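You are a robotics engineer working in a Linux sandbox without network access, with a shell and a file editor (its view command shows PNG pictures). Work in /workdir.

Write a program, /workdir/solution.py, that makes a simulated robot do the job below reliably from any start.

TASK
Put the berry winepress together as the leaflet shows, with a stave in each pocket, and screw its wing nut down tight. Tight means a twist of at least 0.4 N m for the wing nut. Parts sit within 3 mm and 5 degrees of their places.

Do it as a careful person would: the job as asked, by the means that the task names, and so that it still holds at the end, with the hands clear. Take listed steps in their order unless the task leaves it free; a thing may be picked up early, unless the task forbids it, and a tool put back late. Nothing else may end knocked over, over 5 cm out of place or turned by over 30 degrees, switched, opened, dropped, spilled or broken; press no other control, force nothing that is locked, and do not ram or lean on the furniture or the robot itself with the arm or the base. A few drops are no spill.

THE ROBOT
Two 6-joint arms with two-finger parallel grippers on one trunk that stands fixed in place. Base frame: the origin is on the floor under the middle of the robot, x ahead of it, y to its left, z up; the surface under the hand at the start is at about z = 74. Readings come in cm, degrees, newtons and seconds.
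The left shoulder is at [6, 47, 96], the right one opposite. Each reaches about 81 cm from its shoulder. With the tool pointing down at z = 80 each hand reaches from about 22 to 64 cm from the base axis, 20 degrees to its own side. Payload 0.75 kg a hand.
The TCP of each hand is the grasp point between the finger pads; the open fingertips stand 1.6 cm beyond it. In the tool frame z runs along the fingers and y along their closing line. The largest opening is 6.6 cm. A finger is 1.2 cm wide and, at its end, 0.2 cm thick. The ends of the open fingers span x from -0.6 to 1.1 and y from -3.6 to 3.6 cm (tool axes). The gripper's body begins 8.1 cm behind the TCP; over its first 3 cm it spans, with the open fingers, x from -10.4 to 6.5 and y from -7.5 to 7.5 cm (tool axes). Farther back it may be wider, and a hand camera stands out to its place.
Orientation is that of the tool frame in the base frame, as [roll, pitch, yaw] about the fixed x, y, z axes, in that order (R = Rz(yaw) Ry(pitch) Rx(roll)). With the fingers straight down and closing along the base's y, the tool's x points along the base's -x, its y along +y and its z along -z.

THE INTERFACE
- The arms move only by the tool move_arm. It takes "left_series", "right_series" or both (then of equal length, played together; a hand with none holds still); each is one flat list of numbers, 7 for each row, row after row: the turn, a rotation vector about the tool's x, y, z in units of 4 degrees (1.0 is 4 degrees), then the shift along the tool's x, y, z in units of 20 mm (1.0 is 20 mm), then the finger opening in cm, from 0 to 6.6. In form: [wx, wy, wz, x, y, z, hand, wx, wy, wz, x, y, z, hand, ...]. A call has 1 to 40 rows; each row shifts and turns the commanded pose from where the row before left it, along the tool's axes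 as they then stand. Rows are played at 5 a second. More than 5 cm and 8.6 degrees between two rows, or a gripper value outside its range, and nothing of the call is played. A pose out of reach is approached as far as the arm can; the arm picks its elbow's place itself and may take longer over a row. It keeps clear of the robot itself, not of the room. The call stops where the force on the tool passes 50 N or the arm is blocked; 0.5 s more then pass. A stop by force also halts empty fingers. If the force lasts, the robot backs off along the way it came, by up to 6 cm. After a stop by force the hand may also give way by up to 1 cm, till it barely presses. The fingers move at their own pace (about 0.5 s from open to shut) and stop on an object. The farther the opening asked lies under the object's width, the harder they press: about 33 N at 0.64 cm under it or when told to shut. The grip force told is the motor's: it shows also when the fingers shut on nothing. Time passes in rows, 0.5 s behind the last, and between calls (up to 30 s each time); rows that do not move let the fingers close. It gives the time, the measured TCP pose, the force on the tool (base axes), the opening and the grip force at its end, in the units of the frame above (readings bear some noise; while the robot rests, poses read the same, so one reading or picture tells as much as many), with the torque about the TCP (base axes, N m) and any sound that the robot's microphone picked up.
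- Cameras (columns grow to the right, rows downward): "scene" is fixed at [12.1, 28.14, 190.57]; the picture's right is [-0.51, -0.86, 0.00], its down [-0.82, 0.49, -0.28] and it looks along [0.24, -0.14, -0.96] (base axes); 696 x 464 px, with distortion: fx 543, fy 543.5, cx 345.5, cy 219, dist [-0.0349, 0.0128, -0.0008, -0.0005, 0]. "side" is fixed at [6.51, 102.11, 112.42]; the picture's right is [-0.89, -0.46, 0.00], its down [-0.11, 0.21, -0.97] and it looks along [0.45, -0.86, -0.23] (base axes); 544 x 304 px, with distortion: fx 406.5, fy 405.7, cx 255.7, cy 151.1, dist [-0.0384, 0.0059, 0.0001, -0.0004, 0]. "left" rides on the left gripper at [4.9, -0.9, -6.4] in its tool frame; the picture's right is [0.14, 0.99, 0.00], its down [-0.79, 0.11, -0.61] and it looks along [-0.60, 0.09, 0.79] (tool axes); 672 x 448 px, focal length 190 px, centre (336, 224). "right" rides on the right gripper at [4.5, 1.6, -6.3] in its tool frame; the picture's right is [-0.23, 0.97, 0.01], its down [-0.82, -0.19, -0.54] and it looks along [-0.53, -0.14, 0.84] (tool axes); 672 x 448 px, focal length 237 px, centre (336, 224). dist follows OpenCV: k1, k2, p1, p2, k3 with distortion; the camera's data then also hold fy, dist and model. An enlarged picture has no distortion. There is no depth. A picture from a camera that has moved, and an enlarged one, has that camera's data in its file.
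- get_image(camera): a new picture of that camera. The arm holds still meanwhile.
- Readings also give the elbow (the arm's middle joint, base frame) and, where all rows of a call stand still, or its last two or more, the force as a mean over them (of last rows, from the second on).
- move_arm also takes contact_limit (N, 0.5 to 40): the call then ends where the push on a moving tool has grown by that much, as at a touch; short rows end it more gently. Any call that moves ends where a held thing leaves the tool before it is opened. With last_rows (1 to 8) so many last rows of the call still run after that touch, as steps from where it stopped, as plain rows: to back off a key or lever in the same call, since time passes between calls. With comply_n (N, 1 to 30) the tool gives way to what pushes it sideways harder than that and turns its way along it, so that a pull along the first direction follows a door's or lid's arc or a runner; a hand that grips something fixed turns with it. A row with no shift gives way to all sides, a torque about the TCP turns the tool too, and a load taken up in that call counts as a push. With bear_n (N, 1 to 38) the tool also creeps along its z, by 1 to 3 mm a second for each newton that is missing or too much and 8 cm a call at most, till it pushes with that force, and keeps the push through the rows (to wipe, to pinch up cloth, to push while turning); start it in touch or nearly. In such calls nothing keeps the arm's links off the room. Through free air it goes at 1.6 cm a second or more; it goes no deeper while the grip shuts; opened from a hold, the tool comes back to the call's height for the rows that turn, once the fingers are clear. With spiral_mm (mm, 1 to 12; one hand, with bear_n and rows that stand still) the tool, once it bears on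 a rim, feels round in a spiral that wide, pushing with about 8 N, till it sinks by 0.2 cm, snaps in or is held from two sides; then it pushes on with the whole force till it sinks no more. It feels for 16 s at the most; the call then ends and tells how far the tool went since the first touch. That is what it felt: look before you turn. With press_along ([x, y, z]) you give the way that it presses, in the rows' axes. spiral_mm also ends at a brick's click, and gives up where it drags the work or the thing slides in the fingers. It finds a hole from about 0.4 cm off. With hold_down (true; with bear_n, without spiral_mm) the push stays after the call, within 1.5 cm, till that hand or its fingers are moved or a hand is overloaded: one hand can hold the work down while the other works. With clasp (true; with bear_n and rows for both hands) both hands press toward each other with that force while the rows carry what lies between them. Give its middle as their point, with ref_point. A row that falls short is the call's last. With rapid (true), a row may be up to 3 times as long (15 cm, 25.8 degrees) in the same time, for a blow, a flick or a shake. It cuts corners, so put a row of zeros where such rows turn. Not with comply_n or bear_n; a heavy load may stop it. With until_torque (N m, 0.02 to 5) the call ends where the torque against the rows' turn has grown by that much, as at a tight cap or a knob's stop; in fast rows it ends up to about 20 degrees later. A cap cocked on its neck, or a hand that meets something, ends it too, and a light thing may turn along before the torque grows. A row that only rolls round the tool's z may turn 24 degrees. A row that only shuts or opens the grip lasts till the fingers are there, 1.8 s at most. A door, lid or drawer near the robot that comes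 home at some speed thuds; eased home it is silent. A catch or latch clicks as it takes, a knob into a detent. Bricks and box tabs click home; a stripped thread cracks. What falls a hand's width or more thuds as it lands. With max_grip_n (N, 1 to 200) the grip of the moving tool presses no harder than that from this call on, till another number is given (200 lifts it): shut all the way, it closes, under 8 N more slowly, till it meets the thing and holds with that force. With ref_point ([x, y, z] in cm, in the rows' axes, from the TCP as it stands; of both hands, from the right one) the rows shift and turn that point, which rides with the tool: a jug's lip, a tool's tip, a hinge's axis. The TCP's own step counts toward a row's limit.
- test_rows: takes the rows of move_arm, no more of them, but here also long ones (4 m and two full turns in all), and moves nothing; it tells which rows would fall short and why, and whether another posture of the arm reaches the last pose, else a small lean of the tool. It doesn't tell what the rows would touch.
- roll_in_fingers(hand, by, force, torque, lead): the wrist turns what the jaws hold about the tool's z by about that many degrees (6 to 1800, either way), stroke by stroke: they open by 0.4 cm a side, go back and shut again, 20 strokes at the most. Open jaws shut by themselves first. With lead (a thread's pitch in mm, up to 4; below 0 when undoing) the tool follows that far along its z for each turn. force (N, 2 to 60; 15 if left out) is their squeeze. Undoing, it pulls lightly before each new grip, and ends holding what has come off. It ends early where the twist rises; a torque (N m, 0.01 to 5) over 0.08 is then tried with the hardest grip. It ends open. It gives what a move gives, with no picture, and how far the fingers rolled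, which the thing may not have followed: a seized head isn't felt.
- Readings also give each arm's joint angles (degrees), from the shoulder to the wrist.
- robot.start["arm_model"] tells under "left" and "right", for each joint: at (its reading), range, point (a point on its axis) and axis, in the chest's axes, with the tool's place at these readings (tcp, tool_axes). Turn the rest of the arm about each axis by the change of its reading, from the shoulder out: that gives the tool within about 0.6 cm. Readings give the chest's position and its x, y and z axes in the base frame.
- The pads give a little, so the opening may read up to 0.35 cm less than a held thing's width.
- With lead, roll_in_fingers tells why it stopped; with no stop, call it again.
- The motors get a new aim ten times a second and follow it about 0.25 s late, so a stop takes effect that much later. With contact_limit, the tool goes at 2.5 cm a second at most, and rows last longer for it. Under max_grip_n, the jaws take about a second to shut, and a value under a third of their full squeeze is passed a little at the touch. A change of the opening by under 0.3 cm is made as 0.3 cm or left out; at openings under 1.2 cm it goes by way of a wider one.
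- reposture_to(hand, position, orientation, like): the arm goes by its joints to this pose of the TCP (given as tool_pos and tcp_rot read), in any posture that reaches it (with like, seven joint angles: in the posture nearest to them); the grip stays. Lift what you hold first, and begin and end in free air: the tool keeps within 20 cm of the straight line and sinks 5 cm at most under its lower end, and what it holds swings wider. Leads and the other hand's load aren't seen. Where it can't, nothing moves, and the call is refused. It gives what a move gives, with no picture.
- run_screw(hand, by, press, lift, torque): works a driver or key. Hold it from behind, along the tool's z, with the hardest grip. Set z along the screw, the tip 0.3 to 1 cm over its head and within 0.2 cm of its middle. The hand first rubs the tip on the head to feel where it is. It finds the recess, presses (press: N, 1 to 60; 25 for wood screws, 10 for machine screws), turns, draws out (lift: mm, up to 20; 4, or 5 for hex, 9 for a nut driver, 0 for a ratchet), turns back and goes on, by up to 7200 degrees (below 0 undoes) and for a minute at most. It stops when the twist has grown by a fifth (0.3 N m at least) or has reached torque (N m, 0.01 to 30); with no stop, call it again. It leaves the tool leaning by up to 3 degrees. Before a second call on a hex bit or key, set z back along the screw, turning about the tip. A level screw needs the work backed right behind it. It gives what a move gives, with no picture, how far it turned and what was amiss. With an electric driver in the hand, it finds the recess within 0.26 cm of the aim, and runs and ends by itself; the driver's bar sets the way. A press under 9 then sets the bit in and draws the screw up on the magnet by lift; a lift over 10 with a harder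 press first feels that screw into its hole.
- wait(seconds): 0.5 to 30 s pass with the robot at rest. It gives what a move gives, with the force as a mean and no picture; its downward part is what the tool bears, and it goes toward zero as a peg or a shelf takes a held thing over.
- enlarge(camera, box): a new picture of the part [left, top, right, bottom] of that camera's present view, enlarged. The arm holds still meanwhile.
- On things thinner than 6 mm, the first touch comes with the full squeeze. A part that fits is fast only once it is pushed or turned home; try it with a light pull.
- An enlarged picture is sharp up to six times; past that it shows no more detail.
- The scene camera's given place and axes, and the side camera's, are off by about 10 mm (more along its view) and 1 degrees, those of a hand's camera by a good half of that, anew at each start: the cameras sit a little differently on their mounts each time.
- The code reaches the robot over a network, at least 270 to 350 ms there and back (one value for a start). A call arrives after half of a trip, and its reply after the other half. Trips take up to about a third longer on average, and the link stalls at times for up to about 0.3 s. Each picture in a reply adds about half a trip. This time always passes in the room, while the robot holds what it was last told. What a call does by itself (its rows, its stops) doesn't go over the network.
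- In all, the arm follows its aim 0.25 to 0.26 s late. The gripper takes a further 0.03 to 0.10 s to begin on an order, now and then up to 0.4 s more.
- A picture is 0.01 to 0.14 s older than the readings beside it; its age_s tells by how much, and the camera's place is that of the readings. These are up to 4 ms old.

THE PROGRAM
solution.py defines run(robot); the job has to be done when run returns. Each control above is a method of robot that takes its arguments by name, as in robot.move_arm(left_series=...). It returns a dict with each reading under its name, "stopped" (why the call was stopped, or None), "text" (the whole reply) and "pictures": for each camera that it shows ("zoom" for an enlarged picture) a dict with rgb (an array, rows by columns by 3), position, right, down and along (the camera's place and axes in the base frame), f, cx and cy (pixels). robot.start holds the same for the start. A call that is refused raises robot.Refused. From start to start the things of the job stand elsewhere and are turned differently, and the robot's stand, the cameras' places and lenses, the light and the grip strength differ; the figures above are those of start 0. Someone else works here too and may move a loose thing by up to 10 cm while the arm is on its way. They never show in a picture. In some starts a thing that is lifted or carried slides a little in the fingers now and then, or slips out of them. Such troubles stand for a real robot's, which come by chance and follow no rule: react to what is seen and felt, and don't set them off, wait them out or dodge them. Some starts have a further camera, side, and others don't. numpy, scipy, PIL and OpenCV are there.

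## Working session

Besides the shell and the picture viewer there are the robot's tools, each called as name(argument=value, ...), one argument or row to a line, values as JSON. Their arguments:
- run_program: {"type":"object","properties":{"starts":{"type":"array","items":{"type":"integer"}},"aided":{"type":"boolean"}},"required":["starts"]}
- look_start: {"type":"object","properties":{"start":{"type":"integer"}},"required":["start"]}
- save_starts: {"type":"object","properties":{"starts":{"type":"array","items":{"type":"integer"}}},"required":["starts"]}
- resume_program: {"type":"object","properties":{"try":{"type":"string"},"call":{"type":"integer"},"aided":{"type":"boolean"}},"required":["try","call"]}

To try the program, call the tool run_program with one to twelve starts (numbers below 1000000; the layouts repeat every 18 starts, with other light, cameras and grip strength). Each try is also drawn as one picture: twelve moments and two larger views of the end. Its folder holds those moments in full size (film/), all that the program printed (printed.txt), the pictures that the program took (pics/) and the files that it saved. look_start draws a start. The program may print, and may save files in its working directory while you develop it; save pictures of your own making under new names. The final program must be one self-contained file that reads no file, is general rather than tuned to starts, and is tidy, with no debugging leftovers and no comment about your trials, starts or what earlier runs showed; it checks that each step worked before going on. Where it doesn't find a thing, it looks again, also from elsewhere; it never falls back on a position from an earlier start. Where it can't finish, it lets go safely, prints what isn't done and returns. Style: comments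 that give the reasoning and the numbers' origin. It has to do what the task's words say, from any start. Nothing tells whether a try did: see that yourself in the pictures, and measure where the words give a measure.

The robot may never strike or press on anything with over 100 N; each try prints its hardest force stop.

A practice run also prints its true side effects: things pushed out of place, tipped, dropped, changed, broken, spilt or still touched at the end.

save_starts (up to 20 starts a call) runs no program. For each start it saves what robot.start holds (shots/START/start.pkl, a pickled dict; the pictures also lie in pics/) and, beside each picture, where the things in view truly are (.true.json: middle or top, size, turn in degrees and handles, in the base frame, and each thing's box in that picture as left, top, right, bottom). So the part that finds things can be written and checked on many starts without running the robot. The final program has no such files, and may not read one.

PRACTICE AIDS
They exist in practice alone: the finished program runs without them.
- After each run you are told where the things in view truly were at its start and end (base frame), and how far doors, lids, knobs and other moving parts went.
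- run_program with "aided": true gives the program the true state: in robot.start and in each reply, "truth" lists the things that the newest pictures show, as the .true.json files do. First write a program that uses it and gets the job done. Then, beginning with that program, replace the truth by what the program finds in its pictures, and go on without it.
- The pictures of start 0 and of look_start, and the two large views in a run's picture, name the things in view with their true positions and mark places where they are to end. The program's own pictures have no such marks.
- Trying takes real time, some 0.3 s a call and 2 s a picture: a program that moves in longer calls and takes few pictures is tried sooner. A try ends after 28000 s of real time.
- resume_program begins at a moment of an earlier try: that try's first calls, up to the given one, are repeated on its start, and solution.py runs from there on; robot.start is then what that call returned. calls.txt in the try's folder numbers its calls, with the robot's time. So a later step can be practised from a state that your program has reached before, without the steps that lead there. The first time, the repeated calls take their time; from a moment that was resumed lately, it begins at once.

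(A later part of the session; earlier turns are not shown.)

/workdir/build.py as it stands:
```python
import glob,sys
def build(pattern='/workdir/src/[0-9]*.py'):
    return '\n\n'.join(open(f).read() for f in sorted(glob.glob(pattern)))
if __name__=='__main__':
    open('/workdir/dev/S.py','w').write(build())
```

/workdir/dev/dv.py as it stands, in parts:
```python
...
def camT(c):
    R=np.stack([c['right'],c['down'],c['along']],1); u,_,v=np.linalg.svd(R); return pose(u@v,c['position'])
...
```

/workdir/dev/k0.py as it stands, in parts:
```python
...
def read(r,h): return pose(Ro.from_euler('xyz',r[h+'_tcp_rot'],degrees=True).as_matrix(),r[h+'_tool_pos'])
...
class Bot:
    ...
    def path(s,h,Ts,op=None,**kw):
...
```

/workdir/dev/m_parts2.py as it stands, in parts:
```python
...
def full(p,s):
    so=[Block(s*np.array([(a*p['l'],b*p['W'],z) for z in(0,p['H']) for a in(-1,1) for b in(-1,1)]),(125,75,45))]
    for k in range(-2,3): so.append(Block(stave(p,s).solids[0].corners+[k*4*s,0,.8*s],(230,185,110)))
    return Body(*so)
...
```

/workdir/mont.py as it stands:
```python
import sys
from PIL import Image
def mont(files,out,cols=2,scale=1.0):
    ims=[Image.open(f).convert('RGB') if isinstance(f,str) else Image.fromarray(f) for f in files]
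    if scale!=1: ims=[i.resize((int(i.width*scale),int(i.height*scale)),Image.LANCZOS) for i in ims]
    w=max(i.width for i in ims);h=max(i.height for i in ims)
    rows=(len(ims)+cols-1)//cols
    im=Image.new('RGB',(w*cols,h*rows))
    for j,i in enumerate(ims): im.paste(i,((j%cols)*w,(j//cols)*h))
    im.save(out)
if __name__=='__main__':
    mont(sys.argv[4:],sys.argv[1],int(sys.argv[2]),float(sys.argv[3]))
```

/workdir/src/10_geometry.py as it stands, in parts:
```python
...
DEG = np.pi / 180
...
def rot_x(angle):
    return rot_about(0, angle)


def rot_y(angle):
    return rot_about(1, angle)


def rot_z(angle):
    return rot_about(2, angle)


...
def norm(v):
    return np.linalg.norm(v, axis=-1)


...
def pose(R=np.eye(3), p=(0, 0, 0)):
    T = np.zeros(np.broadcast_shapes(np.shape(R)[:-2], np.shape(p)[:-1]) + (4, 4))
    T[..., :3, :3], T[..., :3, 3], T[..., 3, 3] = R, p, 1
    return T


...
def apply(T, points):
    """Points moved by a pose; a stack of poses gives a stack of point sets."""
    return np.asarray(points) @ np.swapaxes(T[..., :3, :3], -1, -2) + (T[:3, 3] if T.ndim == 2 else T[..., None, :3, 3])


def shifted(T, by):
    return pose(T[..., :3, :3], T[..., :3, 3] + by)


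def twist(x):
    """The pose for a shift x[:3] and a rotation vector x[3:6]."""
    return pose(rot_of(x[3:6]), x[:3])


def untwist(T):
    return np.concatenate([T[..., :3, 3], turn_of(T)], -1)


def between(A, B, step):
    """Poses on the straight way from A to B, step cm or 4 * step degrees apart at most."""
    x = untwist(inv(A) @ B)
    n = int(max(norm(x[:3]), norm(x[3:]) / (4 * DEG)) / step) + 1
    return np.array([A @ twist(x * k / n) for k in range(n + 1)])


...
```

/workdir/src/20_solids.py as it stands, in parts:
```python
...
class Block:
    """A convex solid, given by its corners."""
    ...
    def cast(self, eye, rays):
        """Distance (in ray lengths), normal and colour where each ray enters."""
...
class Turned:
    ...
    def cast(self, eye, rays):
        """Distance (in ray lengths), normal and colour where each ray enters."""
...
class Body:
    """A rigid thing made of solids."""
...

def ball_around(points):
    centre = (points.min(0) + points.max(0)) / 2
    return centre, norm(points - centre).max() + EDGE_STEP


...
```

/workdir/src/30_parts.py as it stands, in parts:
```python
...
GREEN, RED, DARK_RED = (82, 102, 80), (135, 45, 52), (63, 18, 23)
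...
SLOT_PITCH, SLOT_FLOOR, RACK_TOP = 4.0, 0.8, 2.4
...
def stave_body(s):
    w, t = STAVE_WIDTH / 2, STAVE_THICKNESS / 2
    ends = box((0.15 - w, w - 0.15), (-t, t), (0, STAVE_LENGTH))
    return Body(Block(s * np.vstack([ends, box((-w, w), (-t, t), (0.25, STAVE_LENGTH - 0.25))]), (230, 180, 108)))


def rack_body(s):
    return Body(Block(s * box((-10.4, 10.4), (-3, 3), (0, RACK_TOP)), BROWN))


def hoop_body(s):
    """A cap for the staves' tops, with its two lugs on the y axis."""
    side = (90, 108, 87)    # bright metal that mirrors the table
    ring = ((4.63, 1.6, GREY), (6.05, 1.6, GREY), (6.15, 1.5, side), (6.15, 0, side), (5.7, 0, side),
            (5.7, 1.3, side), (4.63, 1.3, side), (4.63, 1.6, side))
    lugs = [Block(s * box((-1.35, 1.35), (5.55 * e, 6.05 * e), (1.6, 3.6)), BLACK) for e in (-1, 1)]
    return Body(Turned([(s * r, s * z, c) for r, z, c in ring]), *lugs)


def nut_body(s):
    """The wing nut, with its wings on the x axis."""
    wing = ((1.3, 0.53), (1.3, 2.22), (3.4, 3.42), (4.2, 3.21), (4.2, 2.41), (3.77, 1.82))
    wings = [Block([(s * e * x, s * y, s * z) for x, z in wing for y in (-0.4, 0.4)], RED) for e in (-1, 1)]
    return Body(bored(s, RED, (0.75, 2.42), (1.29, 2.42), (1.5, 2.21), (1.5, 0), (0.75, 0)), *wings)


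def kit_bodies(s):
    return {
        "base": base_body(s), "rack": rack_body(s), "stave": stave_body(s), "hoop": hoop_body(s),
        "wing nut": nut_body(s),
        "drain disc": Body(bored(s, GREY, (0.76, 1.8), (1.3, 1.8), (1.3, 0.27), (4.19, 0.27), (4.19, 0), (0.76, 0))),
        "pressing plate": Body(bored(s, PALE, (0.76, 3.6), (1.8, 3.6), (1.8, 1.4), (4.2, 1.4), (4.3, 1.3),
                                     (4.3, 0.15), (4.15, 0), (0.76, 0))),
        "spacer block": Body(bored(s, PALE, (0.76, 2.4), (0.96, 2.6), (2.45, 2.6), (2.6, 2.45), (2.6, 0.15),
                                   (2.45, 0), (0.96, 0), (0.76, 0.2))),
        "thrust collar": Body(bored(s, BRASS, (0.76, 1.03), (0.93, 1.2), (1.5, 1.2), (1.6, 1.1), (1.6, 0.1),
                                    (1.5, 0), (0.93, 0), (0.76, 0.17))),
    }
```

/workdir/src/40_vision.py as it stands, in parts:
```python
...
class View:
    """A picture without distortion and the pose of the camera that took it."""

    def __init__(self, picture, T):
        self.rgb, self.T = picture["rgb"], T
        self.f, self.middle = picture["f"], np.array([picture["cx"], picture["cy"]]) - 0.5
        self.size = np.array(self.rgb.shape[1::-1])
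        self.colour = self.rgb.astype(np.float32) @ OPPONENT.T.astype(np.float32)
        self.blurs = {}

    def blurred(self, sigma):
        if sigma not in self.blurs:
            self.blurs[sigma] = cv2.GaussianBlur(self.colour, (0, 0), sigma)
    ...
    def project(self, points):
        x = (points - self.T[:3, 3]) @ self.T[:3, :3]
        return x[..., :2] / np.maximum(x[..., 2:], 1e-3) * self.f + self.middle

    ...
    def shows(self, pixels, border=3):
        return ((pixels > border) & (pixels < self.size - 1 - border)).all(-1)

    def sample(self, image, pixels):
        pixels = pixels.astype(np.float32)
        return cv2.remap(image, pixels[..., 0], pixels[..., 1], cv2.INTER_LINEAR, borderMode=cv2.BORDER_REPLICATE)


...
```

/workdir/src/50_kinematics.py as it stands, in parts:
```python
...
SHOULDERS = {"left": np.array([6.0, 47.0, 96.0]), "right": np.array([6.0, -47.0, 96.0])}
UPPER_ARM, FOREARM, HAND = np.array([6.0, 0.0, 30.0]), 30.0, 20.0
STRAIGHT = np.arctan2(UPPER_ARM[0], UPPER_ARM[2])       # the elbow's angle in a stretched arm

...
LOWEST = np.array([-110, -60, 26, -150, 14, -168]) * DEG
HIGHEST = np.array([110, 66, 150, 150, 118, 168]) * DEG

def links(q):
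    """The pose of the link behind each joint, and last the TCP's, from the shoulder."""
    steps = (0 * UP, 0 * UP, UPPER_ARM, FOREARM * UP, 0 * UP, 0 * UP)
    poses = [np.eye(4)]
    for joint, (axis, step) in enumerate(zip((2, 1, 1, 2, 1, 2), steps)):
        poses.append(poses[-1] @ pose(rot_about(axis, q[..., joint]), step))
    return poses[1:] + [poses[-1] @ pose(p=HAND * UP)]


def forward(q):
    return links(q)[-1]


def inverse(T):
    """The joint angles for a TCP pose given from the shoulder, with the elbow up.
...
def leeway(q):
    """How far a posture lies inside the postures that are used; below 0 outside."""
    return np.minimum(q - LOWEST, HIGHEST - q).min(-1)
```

```bash
cd /workdir
sed -i 's/HIGHEST = np.array(\[110, 66, 150, 150, 118, 168\])/HIGHEST = np.array([110, 67, 160, 150, 118, 168])/' src/50_kinematics.py
cat >> src/50_kinematics.py <<'E'


def lead(q, side):
    """How far the commanded angles must lie from q for the joints to come to rest
    there.  side, from -1 to 1, tells which way each joint moved last.  Sag and
    friction grow with the lever of the hand's weight about the joint; the
    factors (degrees, and degrees per cm) are fitted to readings in free air."""
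    poses = links(q)
    weight = apply(poses[-1], -HAND / 2 * UP)
    lever = np.array([T[:3, axis] @ np.cross(weight - T[:3, 3], UP) for T, axis in zip(poses, JOINT_AXES)])
    sag = lever * [0, 0.028, 0.013, 0.05, 0.02, 0]
    friction = np.abs(lever) * [0, 0.011, 0.008, 0.02, 0, 0] + [0.14, 0.45, 0.15, 0.07, 0.16, 0.12]
    return (sag + side * friction) * DEG
E
sed -i 's/zip((2, 1, 1, 2, 1, 2), steps)/zip(JOINT_AXES, steps)/; s/^STRAIGHT = /JOINT_AXES = (2, 1, 1, 2, 1, 2)\nSTRAIGHT = /' src/50_kinematics.py
cat > src/55_arm.py <<'E'
# --------------------------------------------------------------------------
# The robot: its readings, its cameras and its two arms.
# --------------------------------------------------------------------------

WIDE = 6.6          # the largest opening
TIP = 1.6           # the fingertips stand this far beyond the TCP


class Trouble(Exception):
    """A step did not work."""


def camera_pose(picture):
    u, _, v = np.linalg.svd(np.stack([picture["right"], picture["down"], picture["along"]], 1))
    return pose(u @ v, picture["position"])


class Link:
    """The robot with its newest readings."""

    def __init__(self, robot):
        self.robot, self.reading = robot, robot.start

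    def call(self, control, **arguments):
        try:
            self.reading = getattr(self.robot, control)(**arguments)
        except self.robot.Refused as refusal:
            raise Trouble(f"{control} was refused: {refusal}")
        trace("call", control, arguments, self.reading)
        return self.reading

    def picture(self, camera, T, points=None):
        """A picture of the points by the camera at T, or of all that it sees.  It is
        always an enlarged one, as these have no distortion."""
        lens = self.robot.start["pictures"][camera]
        size = np.array(lens["rgb"].shape[1::-1])
        middle, half = size / 2, size / 2
        if points is not None:
            x = apply(inv(T), points)
            pixels = np.clip(x[:, :2] / np.maximum(x[:, 2:], 0.5) * lens["f"] + [lens["cx"], lens["cy"]], 0, size)
            half = half * max((np.ptp(pixels, axis=0) / size).max(), 1 / 6)     # sharp up to six times
            middle = np.clip((pixels.min(0) + pixels.max(0)) / 2, half, size - half)
        frame = np.r_[middle - half, middle + half].round().astype(int).tolist()
        reply = self.robot.enlarge(camera=camera, box=frame)
        trace("picture", camera, reply)
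        return reply["pictures"]["zoom"]


class FixedCamera:
    """The scene camera.  Its given pose is corrected once the base is surveyed."""

    def __init__(self, link, name):
        self.link, self.name = link, name
        self.T = camera_pose(link.robot.start["pictures"][name])

    def view(self, points=None):
        return View(self.link.picture(self.name, self.T, points), self.T)


class Hand:
    """The gripper's shape in the tool frame.  The fingers taper evenly from the
    body, whose spans are given, to their tips; all else is drawn generously."""

    def __init__(self, camera):
        def section(side, z):
            back = TIP - z
            return box((-0.6 - 0.28 * back, 0.9 + 0.24 * back), (0, side * (0.2 + 0.43 * back)), [z])

        stations = ((TIP, 0.0, 0.2), (0.0, -3.0, 0.4), (-3.0, -8.1, 0.8))
        self.fingers, points, sides = {}, [], []
        for side in (-1, 1):
            self.fingers[side] = Body(Block(np.vstack([section(side, TIP), section(side, -8.1)]), BLACK))
            for front, back, spacing in stations:
                points.append(skin(np.vstack([section(side, front), section(side, back)]), spacing))
                sides += [side] * len(points[-1])
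        lens = camera + box(*[(-1.3, 1.3)] * 3)
        bulk = [box((-3.6, 3.6), (-7.8, 7.8), (-11, -7.8)), box((-4, 4), (-4.5, 4.5), (-24, -11)),
                box((-12.3, -4), (-3, 3), (-15, -8)), np.vstack([lens, lens + [-1, 0, -4]])]
        self.body = Body(*(Block(corners, BLACK) for corners in bulk))
        self.shut = np.vstack(points + [skin(corners, 1.0) for corners in bulk])
        self.spread = np.outer(np.r_[sides, np.zeros(len(self.shut) - len(sides))], [0, 0.5, 0])

    def points(self, opening):
        return self.shut + opening * self.spread

    def bodies(self, T, opening):
        return [(self.body, T)] + [(f, T @ pose(p=(0, side * opening / 2, 0))) for side, f in self.fingers.items()]


class Arm:
    """An arm with its hand camera.  Poses are true ones, joint angles are as read;
    errors holds what lies between them: six offsets of the joints, then a twist
    of the camera on its mount and one of the shoulder."""

    def __init__(self, link, name):
        self.link, self.name, self.shoulder = link, name, SHOULDERS[name]
        self.mount = inv(self.read_pose()) @ camera_pose(link.robot.start["pictures"][name])
        self.hand = Hand(self.mount[:3, 3])
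        self.errors = np.zeros(18)
        self.opening, self.load, self.hold = self.width(), None, None     # hold: the load's pose in the tool frame
        self.forget_command()

    def read_pose(self):
        roll, pitch, yaw = np.array(self.link.reading[self.name + "_tcp_rot"]) * DEG
        return pose(rot_z(yaw) @ rot_y(pitch) @ rot_x(roll), self.link.reading[self.name + "_tool_pos"])

    def width(self):
        return self.link.reading[self.name + "_grip_width"]

    def joints(self, read_pose=None):
        return inverse(shifted(self.read_pose() if read_pose is None else read_pose, -self.shoulder))

    def tool(self, q=None):
        q = self.joints() if q is None else q
        return shifted(twist(self.errors[12:]) @ forward(q + self.errors[:6]), self.shoulder)

    def camera(self, q=None):
        return self.tool(q) @ twist(self.errors[6:12]) @ self.mount

    def posture(self, T):
        return inverse(inv(twist(self.errors[12:])) @ shifted(T, -self.shoulder)) - self.errors[:6]

    def view(self, points=None):
        picture = self.link.picture(self.name, self.camera(), points)
        q = self.joints(camera_pose(picture) @ inv(self.mount))
        return View(picture, self.camera(q), q)

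    def forget_command(self):
        """Rows add to a commanded pose that is never told.  At the start and after a
        stop, the reading is the best guess for it."""
        self.command, self.goal = self.read_pose(), self.joints()
        self.aim, self.side, self.trim, self.anchored = self.goal, np.zeros(6), np.zeros(6), False

    def anchor(self):
        """Makes the commanded pose known again.  For free air only."""
        self.forget_command()
        T = shifted(forward(self.goal + lead(self.goal, 0)), self.shoulder)
        angles = Rotation.from_matrix(T[:3, :3]).as_euler("xyz", degrees=True)
        self.link.call("reposture_to", hand=self.name, position=T[:3, 3].tolist(), orientation=angles.tolist())
        self.command, self.anchored = T, True

    def rows_to(self, T):
        """Rows from the commanded pose to T.  The robot rounds each to 0.01 cm and
        0.01 degrees; doing so here keeps the remainders from adding up."""
        rows = []
        for step in between(self.command, T, 2.1)[1:]:
            x = untwist(inv(self.command) @ step)
            shift, turn = x[:3].round(2), (x[3:] / DEG).round(2)
            self.command = self.command @ twist(np.r_[shift, turn * DEG])
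            rows.append([*turn / 4, *shift / 2, self.opening])
        return rows

    def send(self, rows, **options):
        """Plays rows; tells whether they ran to their end."""
        for first in range(0, len(rows), 40):
            options[self.name + "_series"] = np.ravel(rows[first:first + 40]).tolist()
            if self.link.call("move_arm", **options)["stopped"]:
                self.forget_command()
                return False
        return True

    def follow(self, postures):
        """Moves through the postures, with the lead that friction and sag ask for."""
        rows = []
        for q in postures:
            # A joint counts as turned round once it is to go back by 0.2 degrees, its scatter at rest.
            self.side = np.clip(self.side + (q + self.trim - self.aim) / (0.1 * DEG), -1, 1)
            self.goal, self.aim = q, q + self.trim
            rows += self.rows_to(shifted(forward(self.aim + lead(self.aim, self.side)), self.shoulder))
        return self.send(rows + [[0] * 6 + [self.opening]])

    def line(self, T, step=1.0):
        """Moves straight to T, by step cm a row."""
        postures = self.posture(between(self.tool(self.goal), T, step)[1:])
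        if leeway(postures).min() < min(leeway(self.goal), 0) - 4 * DEG:
            raise Trouble(f"the {self.name} arm does not reach")
        return self.follow(postures)

    def miss(self, T, point=(0, 0, 0)):
        """Where a point of the tool frame is, from where it would be with the tool at T."""
        return apply(self.tool(), point) - apply(T, point)

    def settle(self, T, point=(0, 0, 0), within=0.08):
        """Trims the aim in free air until the point is where T puts it.  A move ends
        with a scatter of about 0.08 cm, so this takes a few."""
        for _ in range(8):
            miss = self.miss(T, point)
            trace("miss", miss)
            if norm(miss * [1, 1, 0.5]) < within:
                break
            self.trim = self.trim + 0.7 * (self.goal - self.joints())
            self.follow([self.goal])

    def fingers(self, opening, **options):
        """Opens or shuts the fingers, and gives the width that they came to."""
        self.opening = float(np.clip(opening, 0, WIDE))
        self.send([[0] * 6 + [self.opening]] * 3, **options)
        return self.width()
E
python - <<'E'
import re
p='/workdir/src/40_vision.py'; s=open(p).read()
s=s.replace('''    """A picture without distortion and the pose of the camera that took it."""

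    def __init__(self, picture, T):
        self.rgb, self.T = picture["rgb"], T''','''    """A picture without distortion, the pose of the camera that took it and, for
    a hand camera, the arm's joint angles."""

    def __init__(self, picture, T, q=None):
        self.rgb, self.T, self.q = picture["rgb"], T, q''')
open(p,'w').write(s)
p='/workdir/src/20_solids.py'; s=open(p).read()
s=s.replace('''def ball_around(points):''','''def skin(corners, spacing):
    """Points about spacing cm apart on the faces of a convex solid."""
    points = []
    for a, b, c in corners[ConvexHull(corners).simplices]:
        n = int(2 * max(norm(b - a), norm(c - a)) / spacing) + 1
        i, j = np.triu_indices(n + 1)
        points.append(a + np.outer(i / n, b - a) + np.outer(1 - j / n, c - a))
    points = np.vstack(points)
    points = points[np.argsort(-norm(points - corners.mean(0)))]        # of near ones, keep the outermost
    return np.vstack([corners, points[np.unique((points / spacing).round(), axis=0, return_index=True)[1]]])


def ball_around(points):''')
open(p,'w').write(s)
E
cat > solution.py <<'E'
import sys; sys.path.insert(0,'/workdir/dev')
import dv
from dv import *
log=[]
def trace(kind,*a):
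    if kind=='picture': log.append(dict(cam=a[0],pic=a[1]['pictures']['zoom'],truth=a[1].get('truth')))
dv.trace=trace
def run(robot):
    link=Link(robot); arms=[Arm(link,h) for h in SHOULDERS]; sc=FixedCamera(link,'scene')
    try:
        for a in arms:
            a.anchor(); q=np.array([0,-55,125,0,95,0])*DEG
            a.follow(np.linspace(a.goal,q,25)[1:])
        sc.view(box((15,95),(-70,70),(74,)))
        for y in (-42,0,42): sc.view(box((17,78),(y-30,y+30),(74,80)))
        for a in arms:
            s=np.sign(a.shoulder[1])
            q=a.posture(pose(rot_z(-s*50*DEG)@rot_y(np.pi-45*DEG),[32,s*32,104]))
            a.follow(np.linspace(a.goal,q,25)[1:]); a.view()
    finally: pickle.dump(log,open('log.pkl','wb'))
E
```

```text
(no output)
```

run_program(
  starts=[0],
  aided=true,
)

```text
start 0: the program ran to its end; ended at 29 s after 12 calls; force stops 0; side effects: none; picture: runs/010_start0/film.png
truly, at the start (base frame, cm): stave middle [46.3, 46.4, 78.7], turned 70.0 degrees; stave middle [44.9, 42.7, 78.7], turned 70.0 degrees; stave middle [43.6, 39.0, 78.7], turned 70.0 degrees; stave middle [42.2, 35.3, 78.7], turned 70.0 degrees; stave middle [40.9, 31.6, 78.7], turned 70.0 degrees; stave middle [34.2, -1.2, 78.7], turned 95.0 degrees; stave middle [34.6, -5.2, 78.7], turned 95.0 degrees; stave middle [35.0, -9.1, 78.7], turned 95.0 degrees; stave middle [35.3, -13.0, 78.7], turned -85.0 degrees; stave middle [35.7, -17.0, 78.7], turned 95.0 degrees; drain disc middle [57.0, 51.8, 74.9], turned -55.0 degrees; pressing plate middle [50.0, -14.0, 75.8], turned 139.0 degrees; spacer block middle [43.1, -32.9, 75.3], turned -158.0 degrees; thrust collar middle [58.9, -18.6, 74.6], turned -49.0 degrees; hoop middle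 [35.9, 15.3, 75.8], turned -161.0 degrees; wing nut middle [56.7, -29.6, 75.7], turned 54.0 degrees
truly, at the end (base frame, cm): stave middle [46.3, 46.4, 78.7], turned 70.0 degrees; stave middle [44.9, 42.7, 78.7], turned 70.0 degrees; stave middle [43.6, 39.0, 78.7], turned 70.0 degrees; stave middle [42.2, 35.3, 78.7], turned 70.0 degrees; stave middle [40.9, 31.6, 78.7], turned 70.0 degrees; stave middle [34.2, -1.2, 78.7], turned 95.0 degrees; stave middle [34.6, -5.2, 78.7], turned 95.0 degrees; stave middle [35.0, -9.1, 78.7], turned 95.0 degrees; stave middle [35.3, -13.0, 78.7], turned -85.0 degrees; stave middle [35.7, -17.0, 78.7], turned 95.0 degrees; drain disc middle [57.0, 51.8, 74.9], turned -55.0 degrees; pressing plate middle [50.0, -14.0, 75.8], turned 139.0 degrees; spacer block middle [43.1, -32.9, 75.3], turned -158.0 degrees; thrust collar middle [58.9, -18.6, 74.6], turned -49.0 degrees; hoop middle [35.9, 15.3, 75.8], turned -161.0 degrees; wing nut middle [56.7, -29.6, 75.7], turned 54.0 degrees
```

```bash
cd /workdir && python -c "
from mont import mont; import glob
mont(sorted(glob.glob('runs/010_start0/pics/*zoom*.png')),'/tmp/a.png',3,.7)"; ls runs/010_start0 runs/010_start0/pics | head -50 | tr '\n' ' '
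```

```text
runs/010_start0: calls.txt film film.png log.pkl pics printed.txt solution.py  runs/010_start0/pics: 000_left.json 000_left.png 000_right.json 000_right.png 000_scene.json 000_scene.png 000_side.json 000_side.png 007_zoom.json 007_zoom.png 008_zoom.json 008_zoom.png 009_zoom.json 009_zoom.png 010_zoom.json 010_zoom.png 013_zoom.json 013_zoom.png 016_zoom.json 016_zoom.png 
```

View /tmp/a.png

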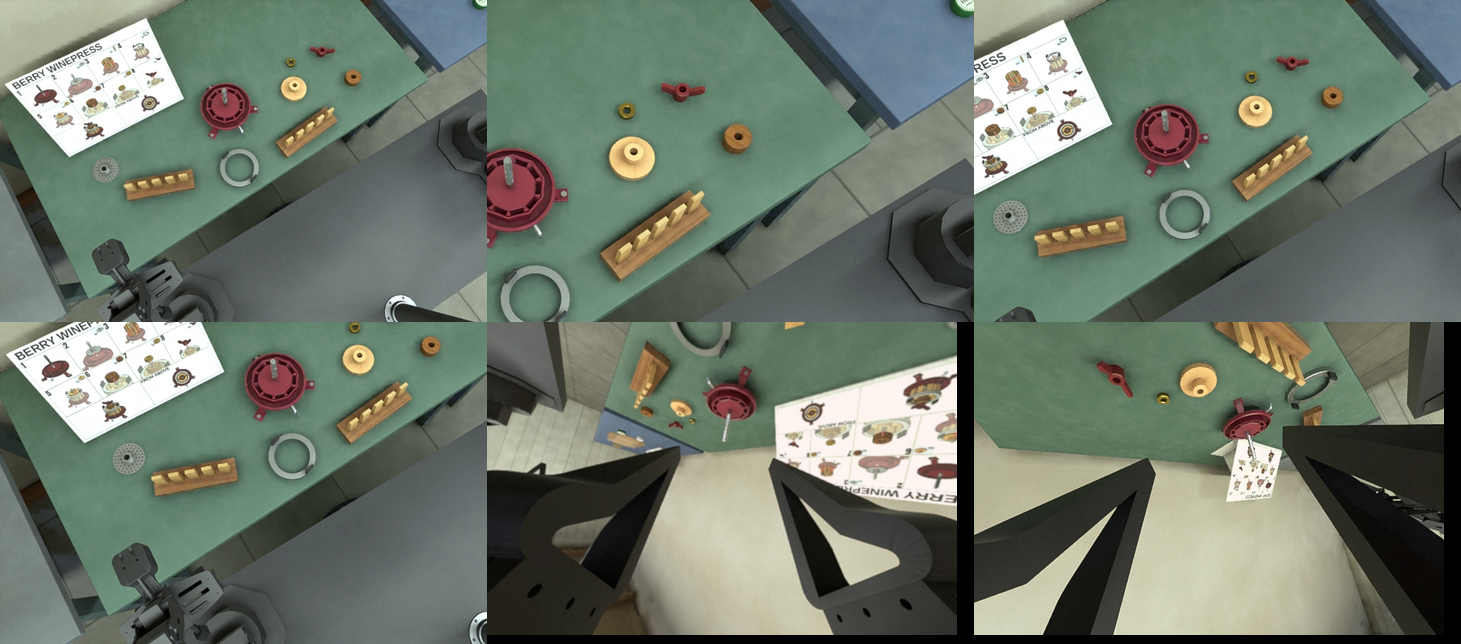

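```bash
cd /workdir && sed -i 's/"spacer block": Body(bored(s, PALE,/"spacer block": Body(bored(s, BROWN,/' src/30_parts.py && cat >> dev/dv.py <<'E'
def trace(*a): pass
import json
def shot(s):
    d=pickle.load(open(f'/workdir/shots/{s}/start.pkl','rb')); p=dict(d['pictures']['scene'])
    K=np.array([[p['f'],0,p['cx']-.5],[0,p.get('fy',p['f']),p['cy']-.5],[0,0,1]]); K2=K.copy(); K2[1,1]=p['f']
    if 'dist' in p: p['rgb']=cv2.undistort(p['rgb'],K,np.array(p['dist'],float),None,K2)
    return View(p,camT(p)),json.load(open(f'/workdir/shots/{s}/pics/000_scene.true.json'))['things']
E
cat > src/45_search.py <<'E'
# --------------------------------------------------------------------------
# Search: a picture is laid flat on the table and compared with drawings of
# the wanted part.
# --------------------------------------------------------------------------

AREA = np.array([[16.0, -72.0], [92.0, 72.0]])     # from the robot's stand to beyond the arms' reach


class Chart:
    """A view resampled on the table's plane, white-balanced on the table's green."""

    STEP = 0.3      # cm; about a pixel of the scene camera
    PATCH = 80      # cells over which a part looks alike, so that one drawing serves

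    def __init__(self, view, table):
        self.eye, self.table = view.T[:3, 3], table
        x, y = np.meshgrid(*(np.arange(a, b, self.STEP) for a, b in AREA.T), indexing="ij")
        self.places = np.stack([x, y, table + 0 * x], -1)
        pixels = view.project(self.places)
        rgb, shown = view.sample(view.rgb, pixels).astype(np.float32), view.shows(pixels, 0)
        greenness = (rgb[shown] @ [-0.6, 1, -0.4]) / (rgb[shown].sum(1) + 60)
        rgb *= GREEN / np.median(rgb[shown][greenness >= np.quantile(greenness, 0.6)], axis=0)
        rgb[~shown] = GREEN
        self.rgb, self.looks = rgb, self.features(rgb)

    @staticmethod
    def features(rgb):
        """Logarithms, so that the same step counts alike in light and in shade."""
        return cv2.GaussianBlur((np.log(rgb + 25) @ (OPPONENT.T * [0.6, 1, 1])).astype(np.float32), (0, 0), 1.0)

    def candidates(self, body, rests, count):
        """The likeliest poses of a body that lies in one of the given poses, shifted over the table."""
        n = int((body.radius + 1.5) / self.STEP)
        offsets = np.pad(np.mgrid[-n:n + 1, -n:n + 1].reshape(2, -1).T * self.STEP, ((0, 0), (0, 1)))
        padded = np.pad(self.looks, ((n, n), (n, n), (0, 0)), mode="edge")
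        bare = self.features(np.full((1, 1, 3), GREEN, np.float32))
        misfit = np.zeros((len(rests),) + self.looks.shape[:2])
        for i in range(0, misfit.shape[1], self.PATCH):
            for j in range(0, misfit.shape[2], self.PATCH):
                middle = self.places[i:i + self.PATCH, j:j + self.PATCH].mean((0, 1))
                patch = padded[i:i + self.PATCH + 2 * n, j:j + self.PATCH + 2 * n]
                for k, rest in enumerate(rests):
                    colours = cast([(body, shifted(rest, middle))], self.eye, middle + offsets - self.eye)[1]
                    drawing = self.features(colours.reshape(2 * n + 1, -1, 3))
                    misfit[k, i:i + self.PATCH, j:j + self.PATCH] = (
                        cv2.matchTemplate(patch - bare, drawing - bare, cv2.TM_SQDIFF) / ((drawing - bare) ** 2).sum())
        best, poses = misfit.min(0), []
        while len(poses) < count and best.min() < 0.9:      # bare table misfits by 1
            at = np.unravel_index(best.argmin(), best.shape)
            poses.append(shifted(rests[misfit[:, at[0], at[1]].argmin()], self.places[at]))
            trace("candidate", best.min())
            best[norm(self.places - self.places[at]) < max(0.7 * body.radius, 2.5)] = 1
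        return poses
E
cat > dev/t_search.py <<'E'
import dv
from dv import *
import time
vals=[]
dv.trace=lambda k,v: vals.append(v)
K=kit_bodies(1.)
K['full']=Body(*K['rack'].solids,*[Block(K['stave'].solids[0].corners+[4*k,0,.8],K['stave'].solids[0].colour) for k in range(-2,3)])
ims=[]
for s in list(range(22))+[36,37]:
    v,th=shot(s); t0=time.time(); ch=Chart(v,74.); out=''; im=ch.rgb.clip(0,255).astype(np.uint8).copy()
    for name,n in [('base',1),('full',12),('hoop',1),('pressing plate',1),('drain disc',1),('spacer block',1),('thrust collar',1),('wing nut',8)]:
        vals.clear(); c=ch.candidates(K[name],pose(rot_z(np.arange(n)*np.pi/n)),6)
        tr=[t for t in th if t['name']==name] if name!='full' else [t for t in th if t['name']=='stave'][2::5]
        for T in c[:1+(name=='full')]:
            p=((T[:2,3]-AREA[0])/ch.STEP).astype(int); cv2.putText(im,name.split()[-1][:2],(p[1],p[0]),0,.6,(0,255,255),1)
        if name=='base': out+=' base %s %.2f/%.2f'%(c[0][:2,3].round() if c else None,*(vals+[1,1])[:2])
        for t in tr:
            r=[i for i,T in enumerate(c) if norm(T[:2,3]-t['centre'][:2])<5]
            out+=' %s %s'%(name.split()[-1][:3],'%d(%.2f)'%(r[0],vals[r[0]]) if r else '--')
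    print(s,out,'%.1fs'%(time.time()-t0)); ims.append(im)
mont(ims,'/tmp/a.png',4,.85)
E
cd dev; python t_search.py
```

```text
0  base [57.  7.] 0.55/0.71 ful 0(0.18) ful 1(0.55) hoo -- pla 0(0.04) dis 0(0.28) blo -- col 0(0.17) nut 0(0.16) 2.9s
1  base [51. -8.] 0.18/0.69 ful 1(0.69) ful 0(0.12) hoo -- pla 0(0.10) dis 0(0.37) blo 0(0.08) col 0(0.15) nut 0(0.09) 2.9s
2  base [54. -6.] 0.16/0.73 ful 0(0.45) ful -- hoo -- pla 0(0.23) dis 0(0.17) blo 0(0.13) col 0(0.49) nut 0(0.36) 2.8s
3  base [51.  9.] 0.21/0.77 ful 1(0.66) ful 0(0.59) hoo -- pla 0(0.12) dis 0(0.16) blo 0(0.17) col 0(0.25) nut 1(0.64) 2.8s
4  base [49.  6.] 0.14/0.73 ful 1(0.48) ful 0(0.35) hoo -- pla 0(0.11) dis -- blo 0(0.18) col 0(0.30) nut 0(0.33) 2.8s
5  base [48.  0.] 0.48/0.73 ful 0(0.30) ful 1(0.53) hoo -- pla -- dis 0(0.51) blo -- col 0(0.50) nut 0(0.17) 2.8s
6  base [43. 17.] 0.28/0.77 ful -- ful -- hoo -- pla 0(0.16) dis 0(0.28) blo 0(0.47) col -- nut 0(0.50) 2.8s
7  base [57. -3.] 0.18/0.75 ful 0(0.18) ful 1(0.35) hoo -- pla 0(0.07) dis 0(0.37) blo 0(0.08) col 0(0.23) nut 0(0.21) 2.7s
8  base [46. -1.] 0.34/0.77 ful 0(0.38) ful -- hoo -- pla 0(0.10) dis 0(0.28) blo 0(0.26) col 0(0.40) nut 0(0.33) 2.6s
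9  base [ 45. -10.] 0.47/0.76 ful -- ful -- hoo -- pla 0(0.14) dis -- blo 0(0.19) col -- nut 0(0.21) 2.7s
10  base [57. -3.] 0.24/0.81 ful 1(0.80) ful 0(0.58) hoo -- pla 5(0.77) dis 0(0.30) blo 0(0.09) col 0(0.25) nut 0(0.19) 2.7s
11  base [60.  3.] 0.24/0.71 ful 1(0.81) ful 0(0.41) hoo -- pla 0(0.11) dis -- blo 0(0.20) col 0(0.41) nut 0(0.32) 2.8s
12  base [50. -1.] 0.44/0.73 ful -- ful 0(0.66) hoo -- pla 0(0.32) dis 0(0.63) blo 4(0.64) col 0(0.26) nut 0(0.18) 2.9s
13  base [57. 10.] 0.24/0.80 ful 0(0.48) ful -- hoo -- pla 0(0.11) dis 0(0.61) blo 0(0.14) col 0(0.22) nut -- 2.9s
14  base [51. -7.] 0.30/0.79 ful 1(0.69) ful 0(0.58) hoo -- pla 0(0.08) dis 0(0.18) blo -- col 0(0.27) nut 0(0.43) 2.9s
15  base [ 47. -14.] 0.46/0.80 ful 1(0.78) ful -- hoo -- pla 0(0.32) dis 0(0.28) blo -- col 0(0.19) nut 0(0.12) 2.7s
16  base [55. -2.] 0.32/0.76 ful 0(0.40) ful -- hoo -- pla 0(0.09) dis 0(0.35) blo 0(0.14) col 0(0.61) nut -- 2.9s
17  base [57. -1.] 0.15/0.74 ful 1(0.40) ful 0(0.23) hoo -- pla 0(0.11) dis 0(0.26) blo 0(0.21) col 0(0.19) nut 0(0.23) 2.8s
18  base [55.  9.] 0.17/0.67 ful 0(0.32) ful -- hoo -- pla 0(0.13) dis -- blo 0(0.13) col 0(0.42) nut 0(0.24) 2.8s
19  base [53. -6.] 0.19/0.81 ful 1(0.58) ful 0(0.29) hoo 0(0.63) pla 0(0.20) dis 0(0.46) blo 0(0.16) col 0(0.20) nut 0(0.21) 2.8s
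20  base [50. -2.] 0.47/0.78 ful 0(0.40) ful -- hoo -- pla 0(0.17) dis -- blo 0(0.11) col -- nut 0(0.65) 2.8s
21  base [52. 10.] 0.15/0.75 ful 0(0.44) ful 1(0.58) hoo -- pla 0(0.17) dis 0(0.19) blo 0(0.21) col 0(0.29) nut 1(0.82) 2.8s
36  base [57.  9.] 0.49/0.72 ful 0(0.27) ful 1(0.67) hoo -- pla 0(0.42) dis 0(0.28) blo 0(0.33) col 0(0.32) nut -- 2.8s
37  base [ 52. -11.] 0.24/0.70 ful 2(0.69) ful 0(0.19) hoo -- pla 0(0.17) dis 0(0.48) blo 0(0.07) col 0(0.21) nut 0(0.13) 2.8s
```

View /tmp/a.png

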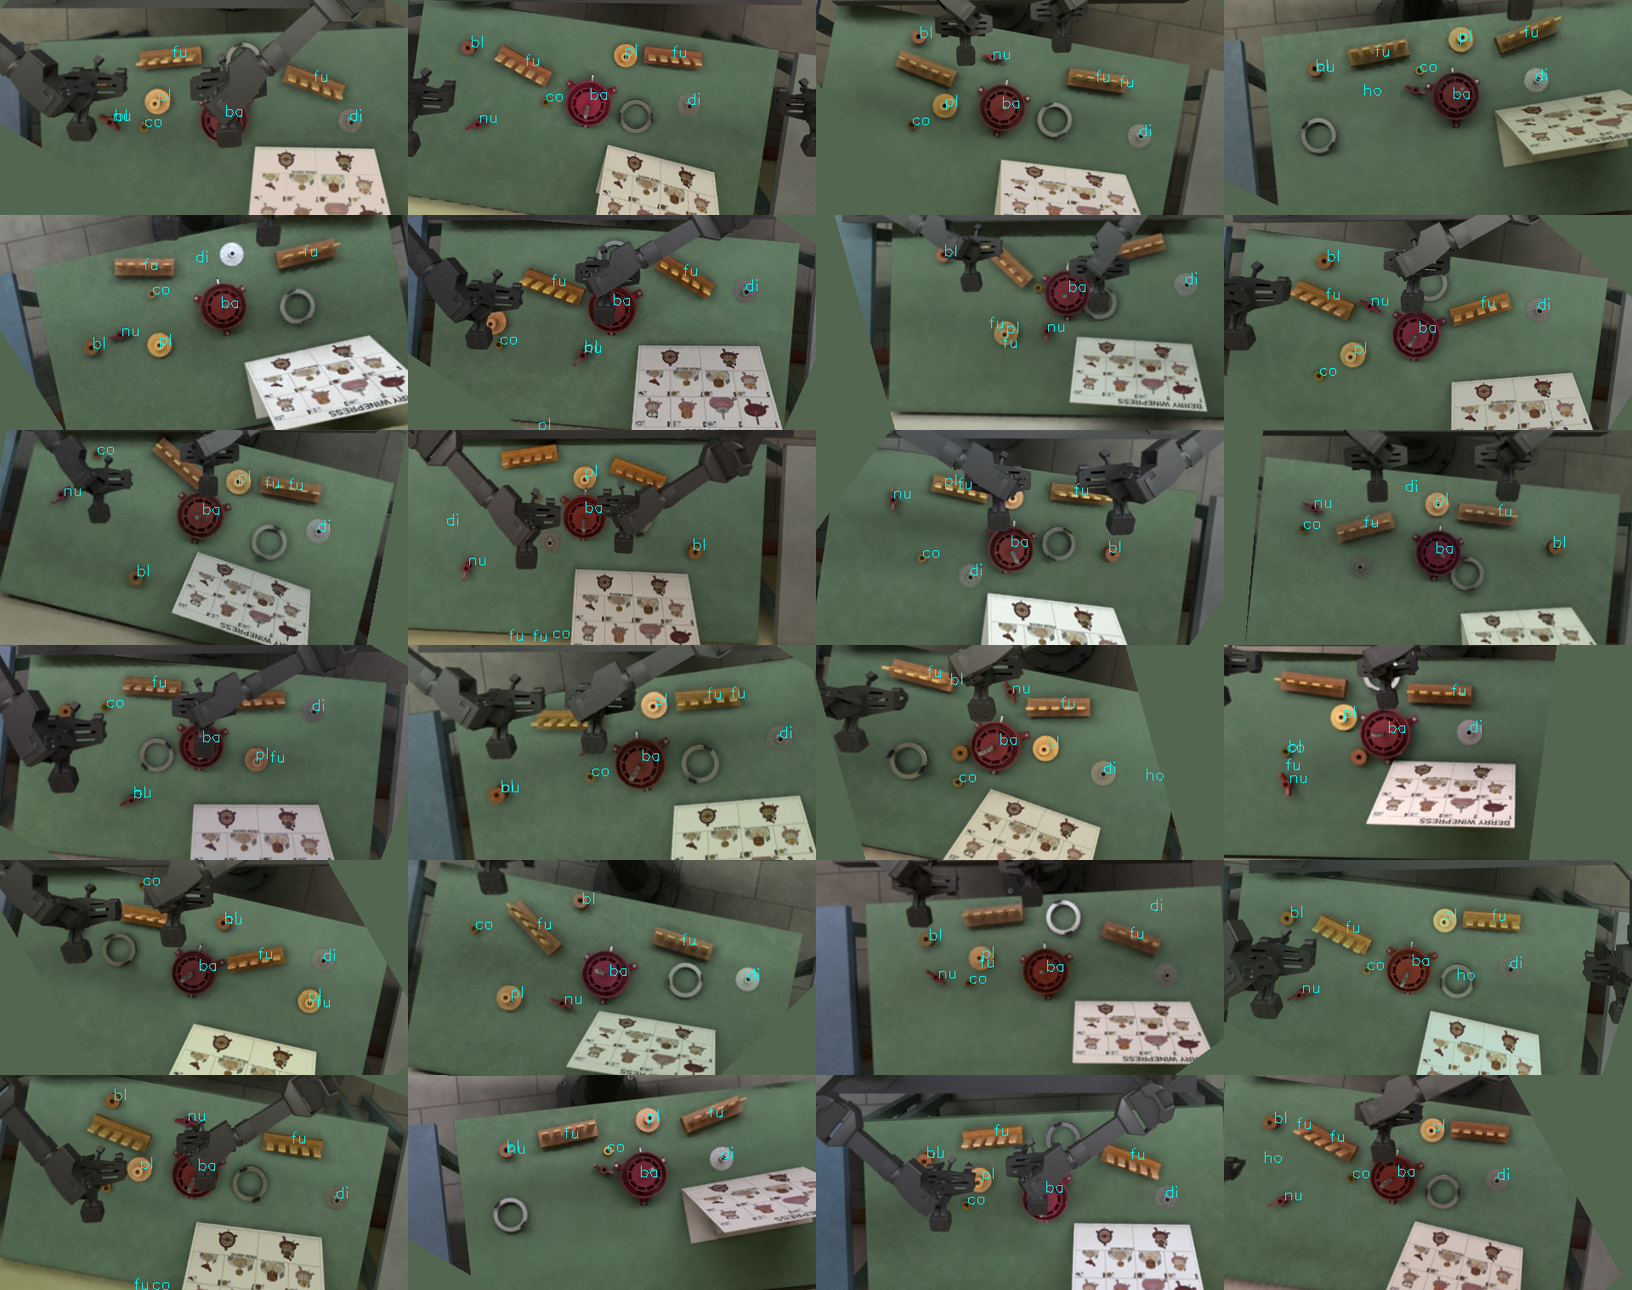

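```bash
cd /workdir && python - <<'E'
p='/workdir/src/45_search.py'; s=open(p).read()
i=s.index('    @staticmethod'); j=s.index('        best, poses = misfit.min(0), []')
s=s[:i]+'''    @staticmethod
    def features(rgb):
        """How colours differ from the table's.  Shadows darken and bare metal glints,
        so brightness tells only whether something is lighter than the table."""
        looks = np.log((rgb + 10) / (np.array(GREEN) + 10)) @ OPPONENT.T
        looks[..., 0] = 0.5 * np.clip(looks[..., 0], 0, 0.3)
        return cv2.GaussianBlur(np.tanh(1.5 * looks).astype(np.float32), (0, 0), 0.8)

    def candidates(self, body, rests, count):
        """The likeliest poses of a body that lies in one of the given poses, shifted over the table."""
        n = int((body.radius + 3) / self.STEP)
        offsets = np.pad(np.mgrid[-n:n + 1, -n:n + 1].reshape(2, -1).T * self.STEP, ((0, 0), (0, 1)))
        padded = np.pad(self.looks, ((n, n), (n, n), (0, 0)))
        misfit = np.zeros((len(rests),) + self.looks.shape[:2])
        for i, j, k in product(range(0, misfit.shape[1], self.PATCH), range(0, misfit.shape[2], self.PATCH),
                               range(len(rests))):
            middle = self.places[i:i + self.PATCH, j:j + self.PATCH].mean((0, 1))
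            distance, colours = cast([(body, shifted(rests[k], middle))], self.eye, middle + offsets - self.eye)
            drawing = self.features(colours.reshape(2 * n + 1, -1, 3))
            # The part and 1 cm of table round it are compared; farther out there may be neighbours.
            mask = cv2.dilate(np.isfinite(distance).reshape(2 * n + 1, -1).astype(np.uint8), np.ones((7, 7)))
            patch = padded[i:i + self.PATCH + 2 * n, j:j + self.PATCH + 2 * n]
            misfit[k, i:i + self.PATCH, j:j + self.PATCH] = (
                cv2.matchTemplate(patch, drawing, cv2.TM_SQDIFF, mask=mask) / (drawing ** 2).sum())
'''+s[j:]
s=s.replace("best.min() < 0.9: ","best.min() < 0.95: ").replace("PATCH = 80  ","PATCH = 128 ").replace("0.7 * body.radius","body.radius")
open(p,'w').write(s)
p='/workdir/src/10_geometry.py'; s=open(p).read()
s="from itertools import product\n\n"+s
open(p,'w').write(s)
p='/workdir/src/30_parts.py'; s=open(p).read()
s=s.replace('''def hoop_body(s):''','''def slot_poses(s):
    return pose(p=s * np.array([(k * SLOT_PITCH, 0, SLOT_FLOOR) for k in range(-2, 3)]))


def full_rack_body(s):
    stave = stave_body(s).solids[0]
    return Body(*rack_body(s).solids, *(Block(apply(T, stave.corners), stave.colour) for T in slot_poses(s)))


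def leaflet_body(s, share=1.0):
    """The folded card, or a lower share of it.  Its origin is the middle of its front edge."""
    profile = share * np.array([(0, 0), (15.5, 24.5), (31, 0)])
    return Body(Block([(s * x, s * y, s * z) for x, z in profile for y in (-21, 21)], (290, 280, 265)))


def hoop_body(s):''').replace('''        "wing nut": nut_body(s),
''','''        "wing nut": nut_body(s), "full rack": full_rack_body(s), "leaflet": leaflet_body(s),
''')
open(p,'w').write(s)
p='/workdir/dev/t_search.py'; s=open(p).read()
s=s.replace("ims=[]","ims=[]; K['leaf']=leaflet_body(1,.25)").replace("[('base',1),","[('leaf',13),('base',1),").replace("rot_z(np.arange(n)*np.pi/n)","rot_z(np.arange(n)*np.pi/n if name!='leaf' else np.arange(-36,37,6)*DEG)").replace("if name=='base': out+=' base %s","if name in('leaf','base'): out+=' %s").replace("('hoop',1)","('hoop',4)")
open(p,'w').write(s)
E
cd dev; python t_search.py
```

```text
0  [68. 39.] 0.28/0.32 [57.  7.] 0.33/0.46 ful 0(0.09) ful 1(0.11) hoo 0(0.75) pla 0(0.04) dis 0(0.12) blo -- col 0(0.08) nut 0(0.15) 3.8s
1  [84. 15.] 0.38/0.52 [51. -8.] 0.08/0.37 ful 1(0.12) ful 0(0.04) hoo 0(0.32) pla 0(0.05) dis 0(0.18) blo 0(0.05) col 0(0.10) nut 0(0.07) 3.7s
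2  [75. 14.] 0.29/0.47 [54. -6.] 0.09/0.42 ful 1(0.12) ful 0(0.11) hoo 0(0.12) pla 0(0.07) dis 0(0.06) blo 0(0.07) col 0(0.09) nut 0(0.33) 3.7s
3  [ 16. -50.] 0.32/0.37 [51.  8.] 0.06/0.51 ful 1(0.14) ful 0(0.11) hoo 0(0.19) pla 0(0.06) dis 0(0.10) blo 0(0.08) col 0(0.16) nut 0(0.15) 3.7s
4  [ 16. -50.] 0.21/0.27 [49.  5.] 0.08/0.55 ful 0(0.05) ful 1(0.08) hoo 0(0.23) pla 0(0.06) dis -- blo 0(0.06) col 0(0.22) nut 0(0.30) 3.7s
5  [62. 31.] 0.30/0.36 [48.  1.] 0.21/0.49 ful 0(0.08) ful 1(0.16) hoo -- pla 0(0.18) dis 0(0.23) blo -- col 0(0.09) nut 0(0.06) 3.6s
6  [ 85. -22.] 0.23/0.25 [43. 17.] 0.08/0.48 ful 1(0.25) ful 0(0.24) hoo -- pla 0(0.06) dis 0(0.20) blo 1(0.32) col 0(0.32) nut 0(0.21) 3.6s
7  [73. 29.] 0.27/0.32 [57. -3.] 0.07/0.50 ful 0(0.07) ful 1(0.15) hoo 0(0.75) pla 0(0.03) dis 0(0.14) blo 0(0.03) col 0(0.10) nut 0(0.27) 3.6s
8  [ 84. -49.] 0.19/0.23 [46. -1.] 0.09/0.49 ful 0(0.09) ful 1(0.13) hoo 0(0.21) pla 0(0.06) dis 0(0.21) blo 0(0.09) col 0(0.18) nut 0(0.13) 3.6s
9  [66.  6.] 0.37/0.47 [ 45. -10.] 0.13/0.42 ful 1(0.20) ful 0(0.19) hoo -- pla 0(0.05) dis -- blo 0(0.07) col 2(0.46) nut 0(0.15) 3.7s
10  [84. 13.] 0.24/0.36 [56. -3.] 0.11/0.56 ful 1(0.23) ful 0(0.17) hoo 0(0.32) pla -- dis 0(0.14) blo 0(0.06) col 0(0.17) nut 0(0.10) 3.7s
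11  [84. 33.] 0.20/0.43 [59.  4.] 0.13/0.54 ful 1(0.17) ful 0(0.09) hoo -- pla 0(0.07) dis 2(0.37) blo 0(0.10) col 0(0.16) nut 0(0.18) 3.5s
12  [72. 19.] 0.32/0.45 [51. -0.] 0.21/0.52 ful 1(0.35) ful 0(0.10) hoo 0(0.34) pla 0(0.15) dis 0(0.32) blo 0(0.24) col 0(0.10) nut 0(0.06) 3.6s
13  [ 18. -47.] 0.22/0.34 [56. 10.] 0.17/0.56 ful 0(0.16) ful 1(0.23) hoo 0(0.40) pla 0(0.11) dis 0(0.30) blo 0(0.09) col 0(0.12) nut 3(0.50) 3.5s
14  [73.  8.] 0.33/0.37 [52. -7.] 0.11/0.46 ful 0(0.05) ful 1(0.08) hoo 0(0.40) pla 0(0.11) dis 0(0.10) blo 0(0.23) col 0(0.09) nut 0(0.09) 3.6s
15  [57. 10.] 0.32/0.41 [ 48. -14.] 0.12/0.45 ful 0(0.14) ful 1(0.20) hoo -- pla 0(0.14) dis 0(0.21) blo 0(0.28) col 0(0.10) nut 0(0.14) 3.7s
16  [78. 16.] 0.42/0.46 [54. -2.] 0.12/0.46 ful 0(0.13) ful 1(0.22) hoo 0(0.51) pla 0(0.04) dis 0(0.14) blo 0(0.09) col 0(0.20) nut -- 3.6s
17  [73. 15.] 0.25/0.33 [56. -1.] 0.12/0.55 ful 1(0.08) ful 0(0.08) hoo 0(0.16) pla 0(0.04) dis 0(0.19) blo 0(0.15) col 0(0.13) nut 0(0.09) 3.6s
18  [66. 40.] 0.28/0.42 [55.  9.] 0.13/0.47 ful 0(0.09) ful 1(0.15) hoo 0(0.35) pla 0(0.05) dis 0(0.32) blo 0(0.08) col 0(0.16) nut 0(0.18) 3.7s
19  [84. 18.] 0.41/0.42 [54. -6.] 0.15/0.55 ful 1(0.11) ful 0(0.11) hoo 0(0.24) pla 0(0.15) dis 0(0.25) blo 0(0.10) col 0(0.18) nut 0(0.11) 3.5s
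20  [70. 18.] 0.33/0.45 [50. -2.] 0.27/0.49 ful 1(0.15) ful 0(0.14) hoo 0(0.44) pla 0(0.04) dis -- blo 0(0.09) col 0(0.20) nut 0(0.25) 3.6s
21  [ 16. -50.] 0.24/0.31 [53. 10.] 0.06/0.49 ful 1(0.16) ful 0(0.10) hoo 0(0.27) pla 0(0.13) dis 0(0.13) blo 0(0.14) col 0(0.22) nut 0(0.14) 3.8s
36  [68. 40.] 0.29/0.48 [57.  9.] 0.34/0.57 ful 0(0.10) ful 1(0.13) hoo 3(0.83) pla 0(0.19) dis 0(0.15) blo 0(0.16) col 0(0.15) nut -- 3.7s
37  [72. 14.] 0.36/0.40 [ 52. -11.] 0.13/0.43 ful 1(0.10) ful 0(0.06) hoo 0(0.33) pla 0(0.03) dis 0(0.23) blo 0(0.04) col 0(0.14) nut 0(0.08) 3.6s
```

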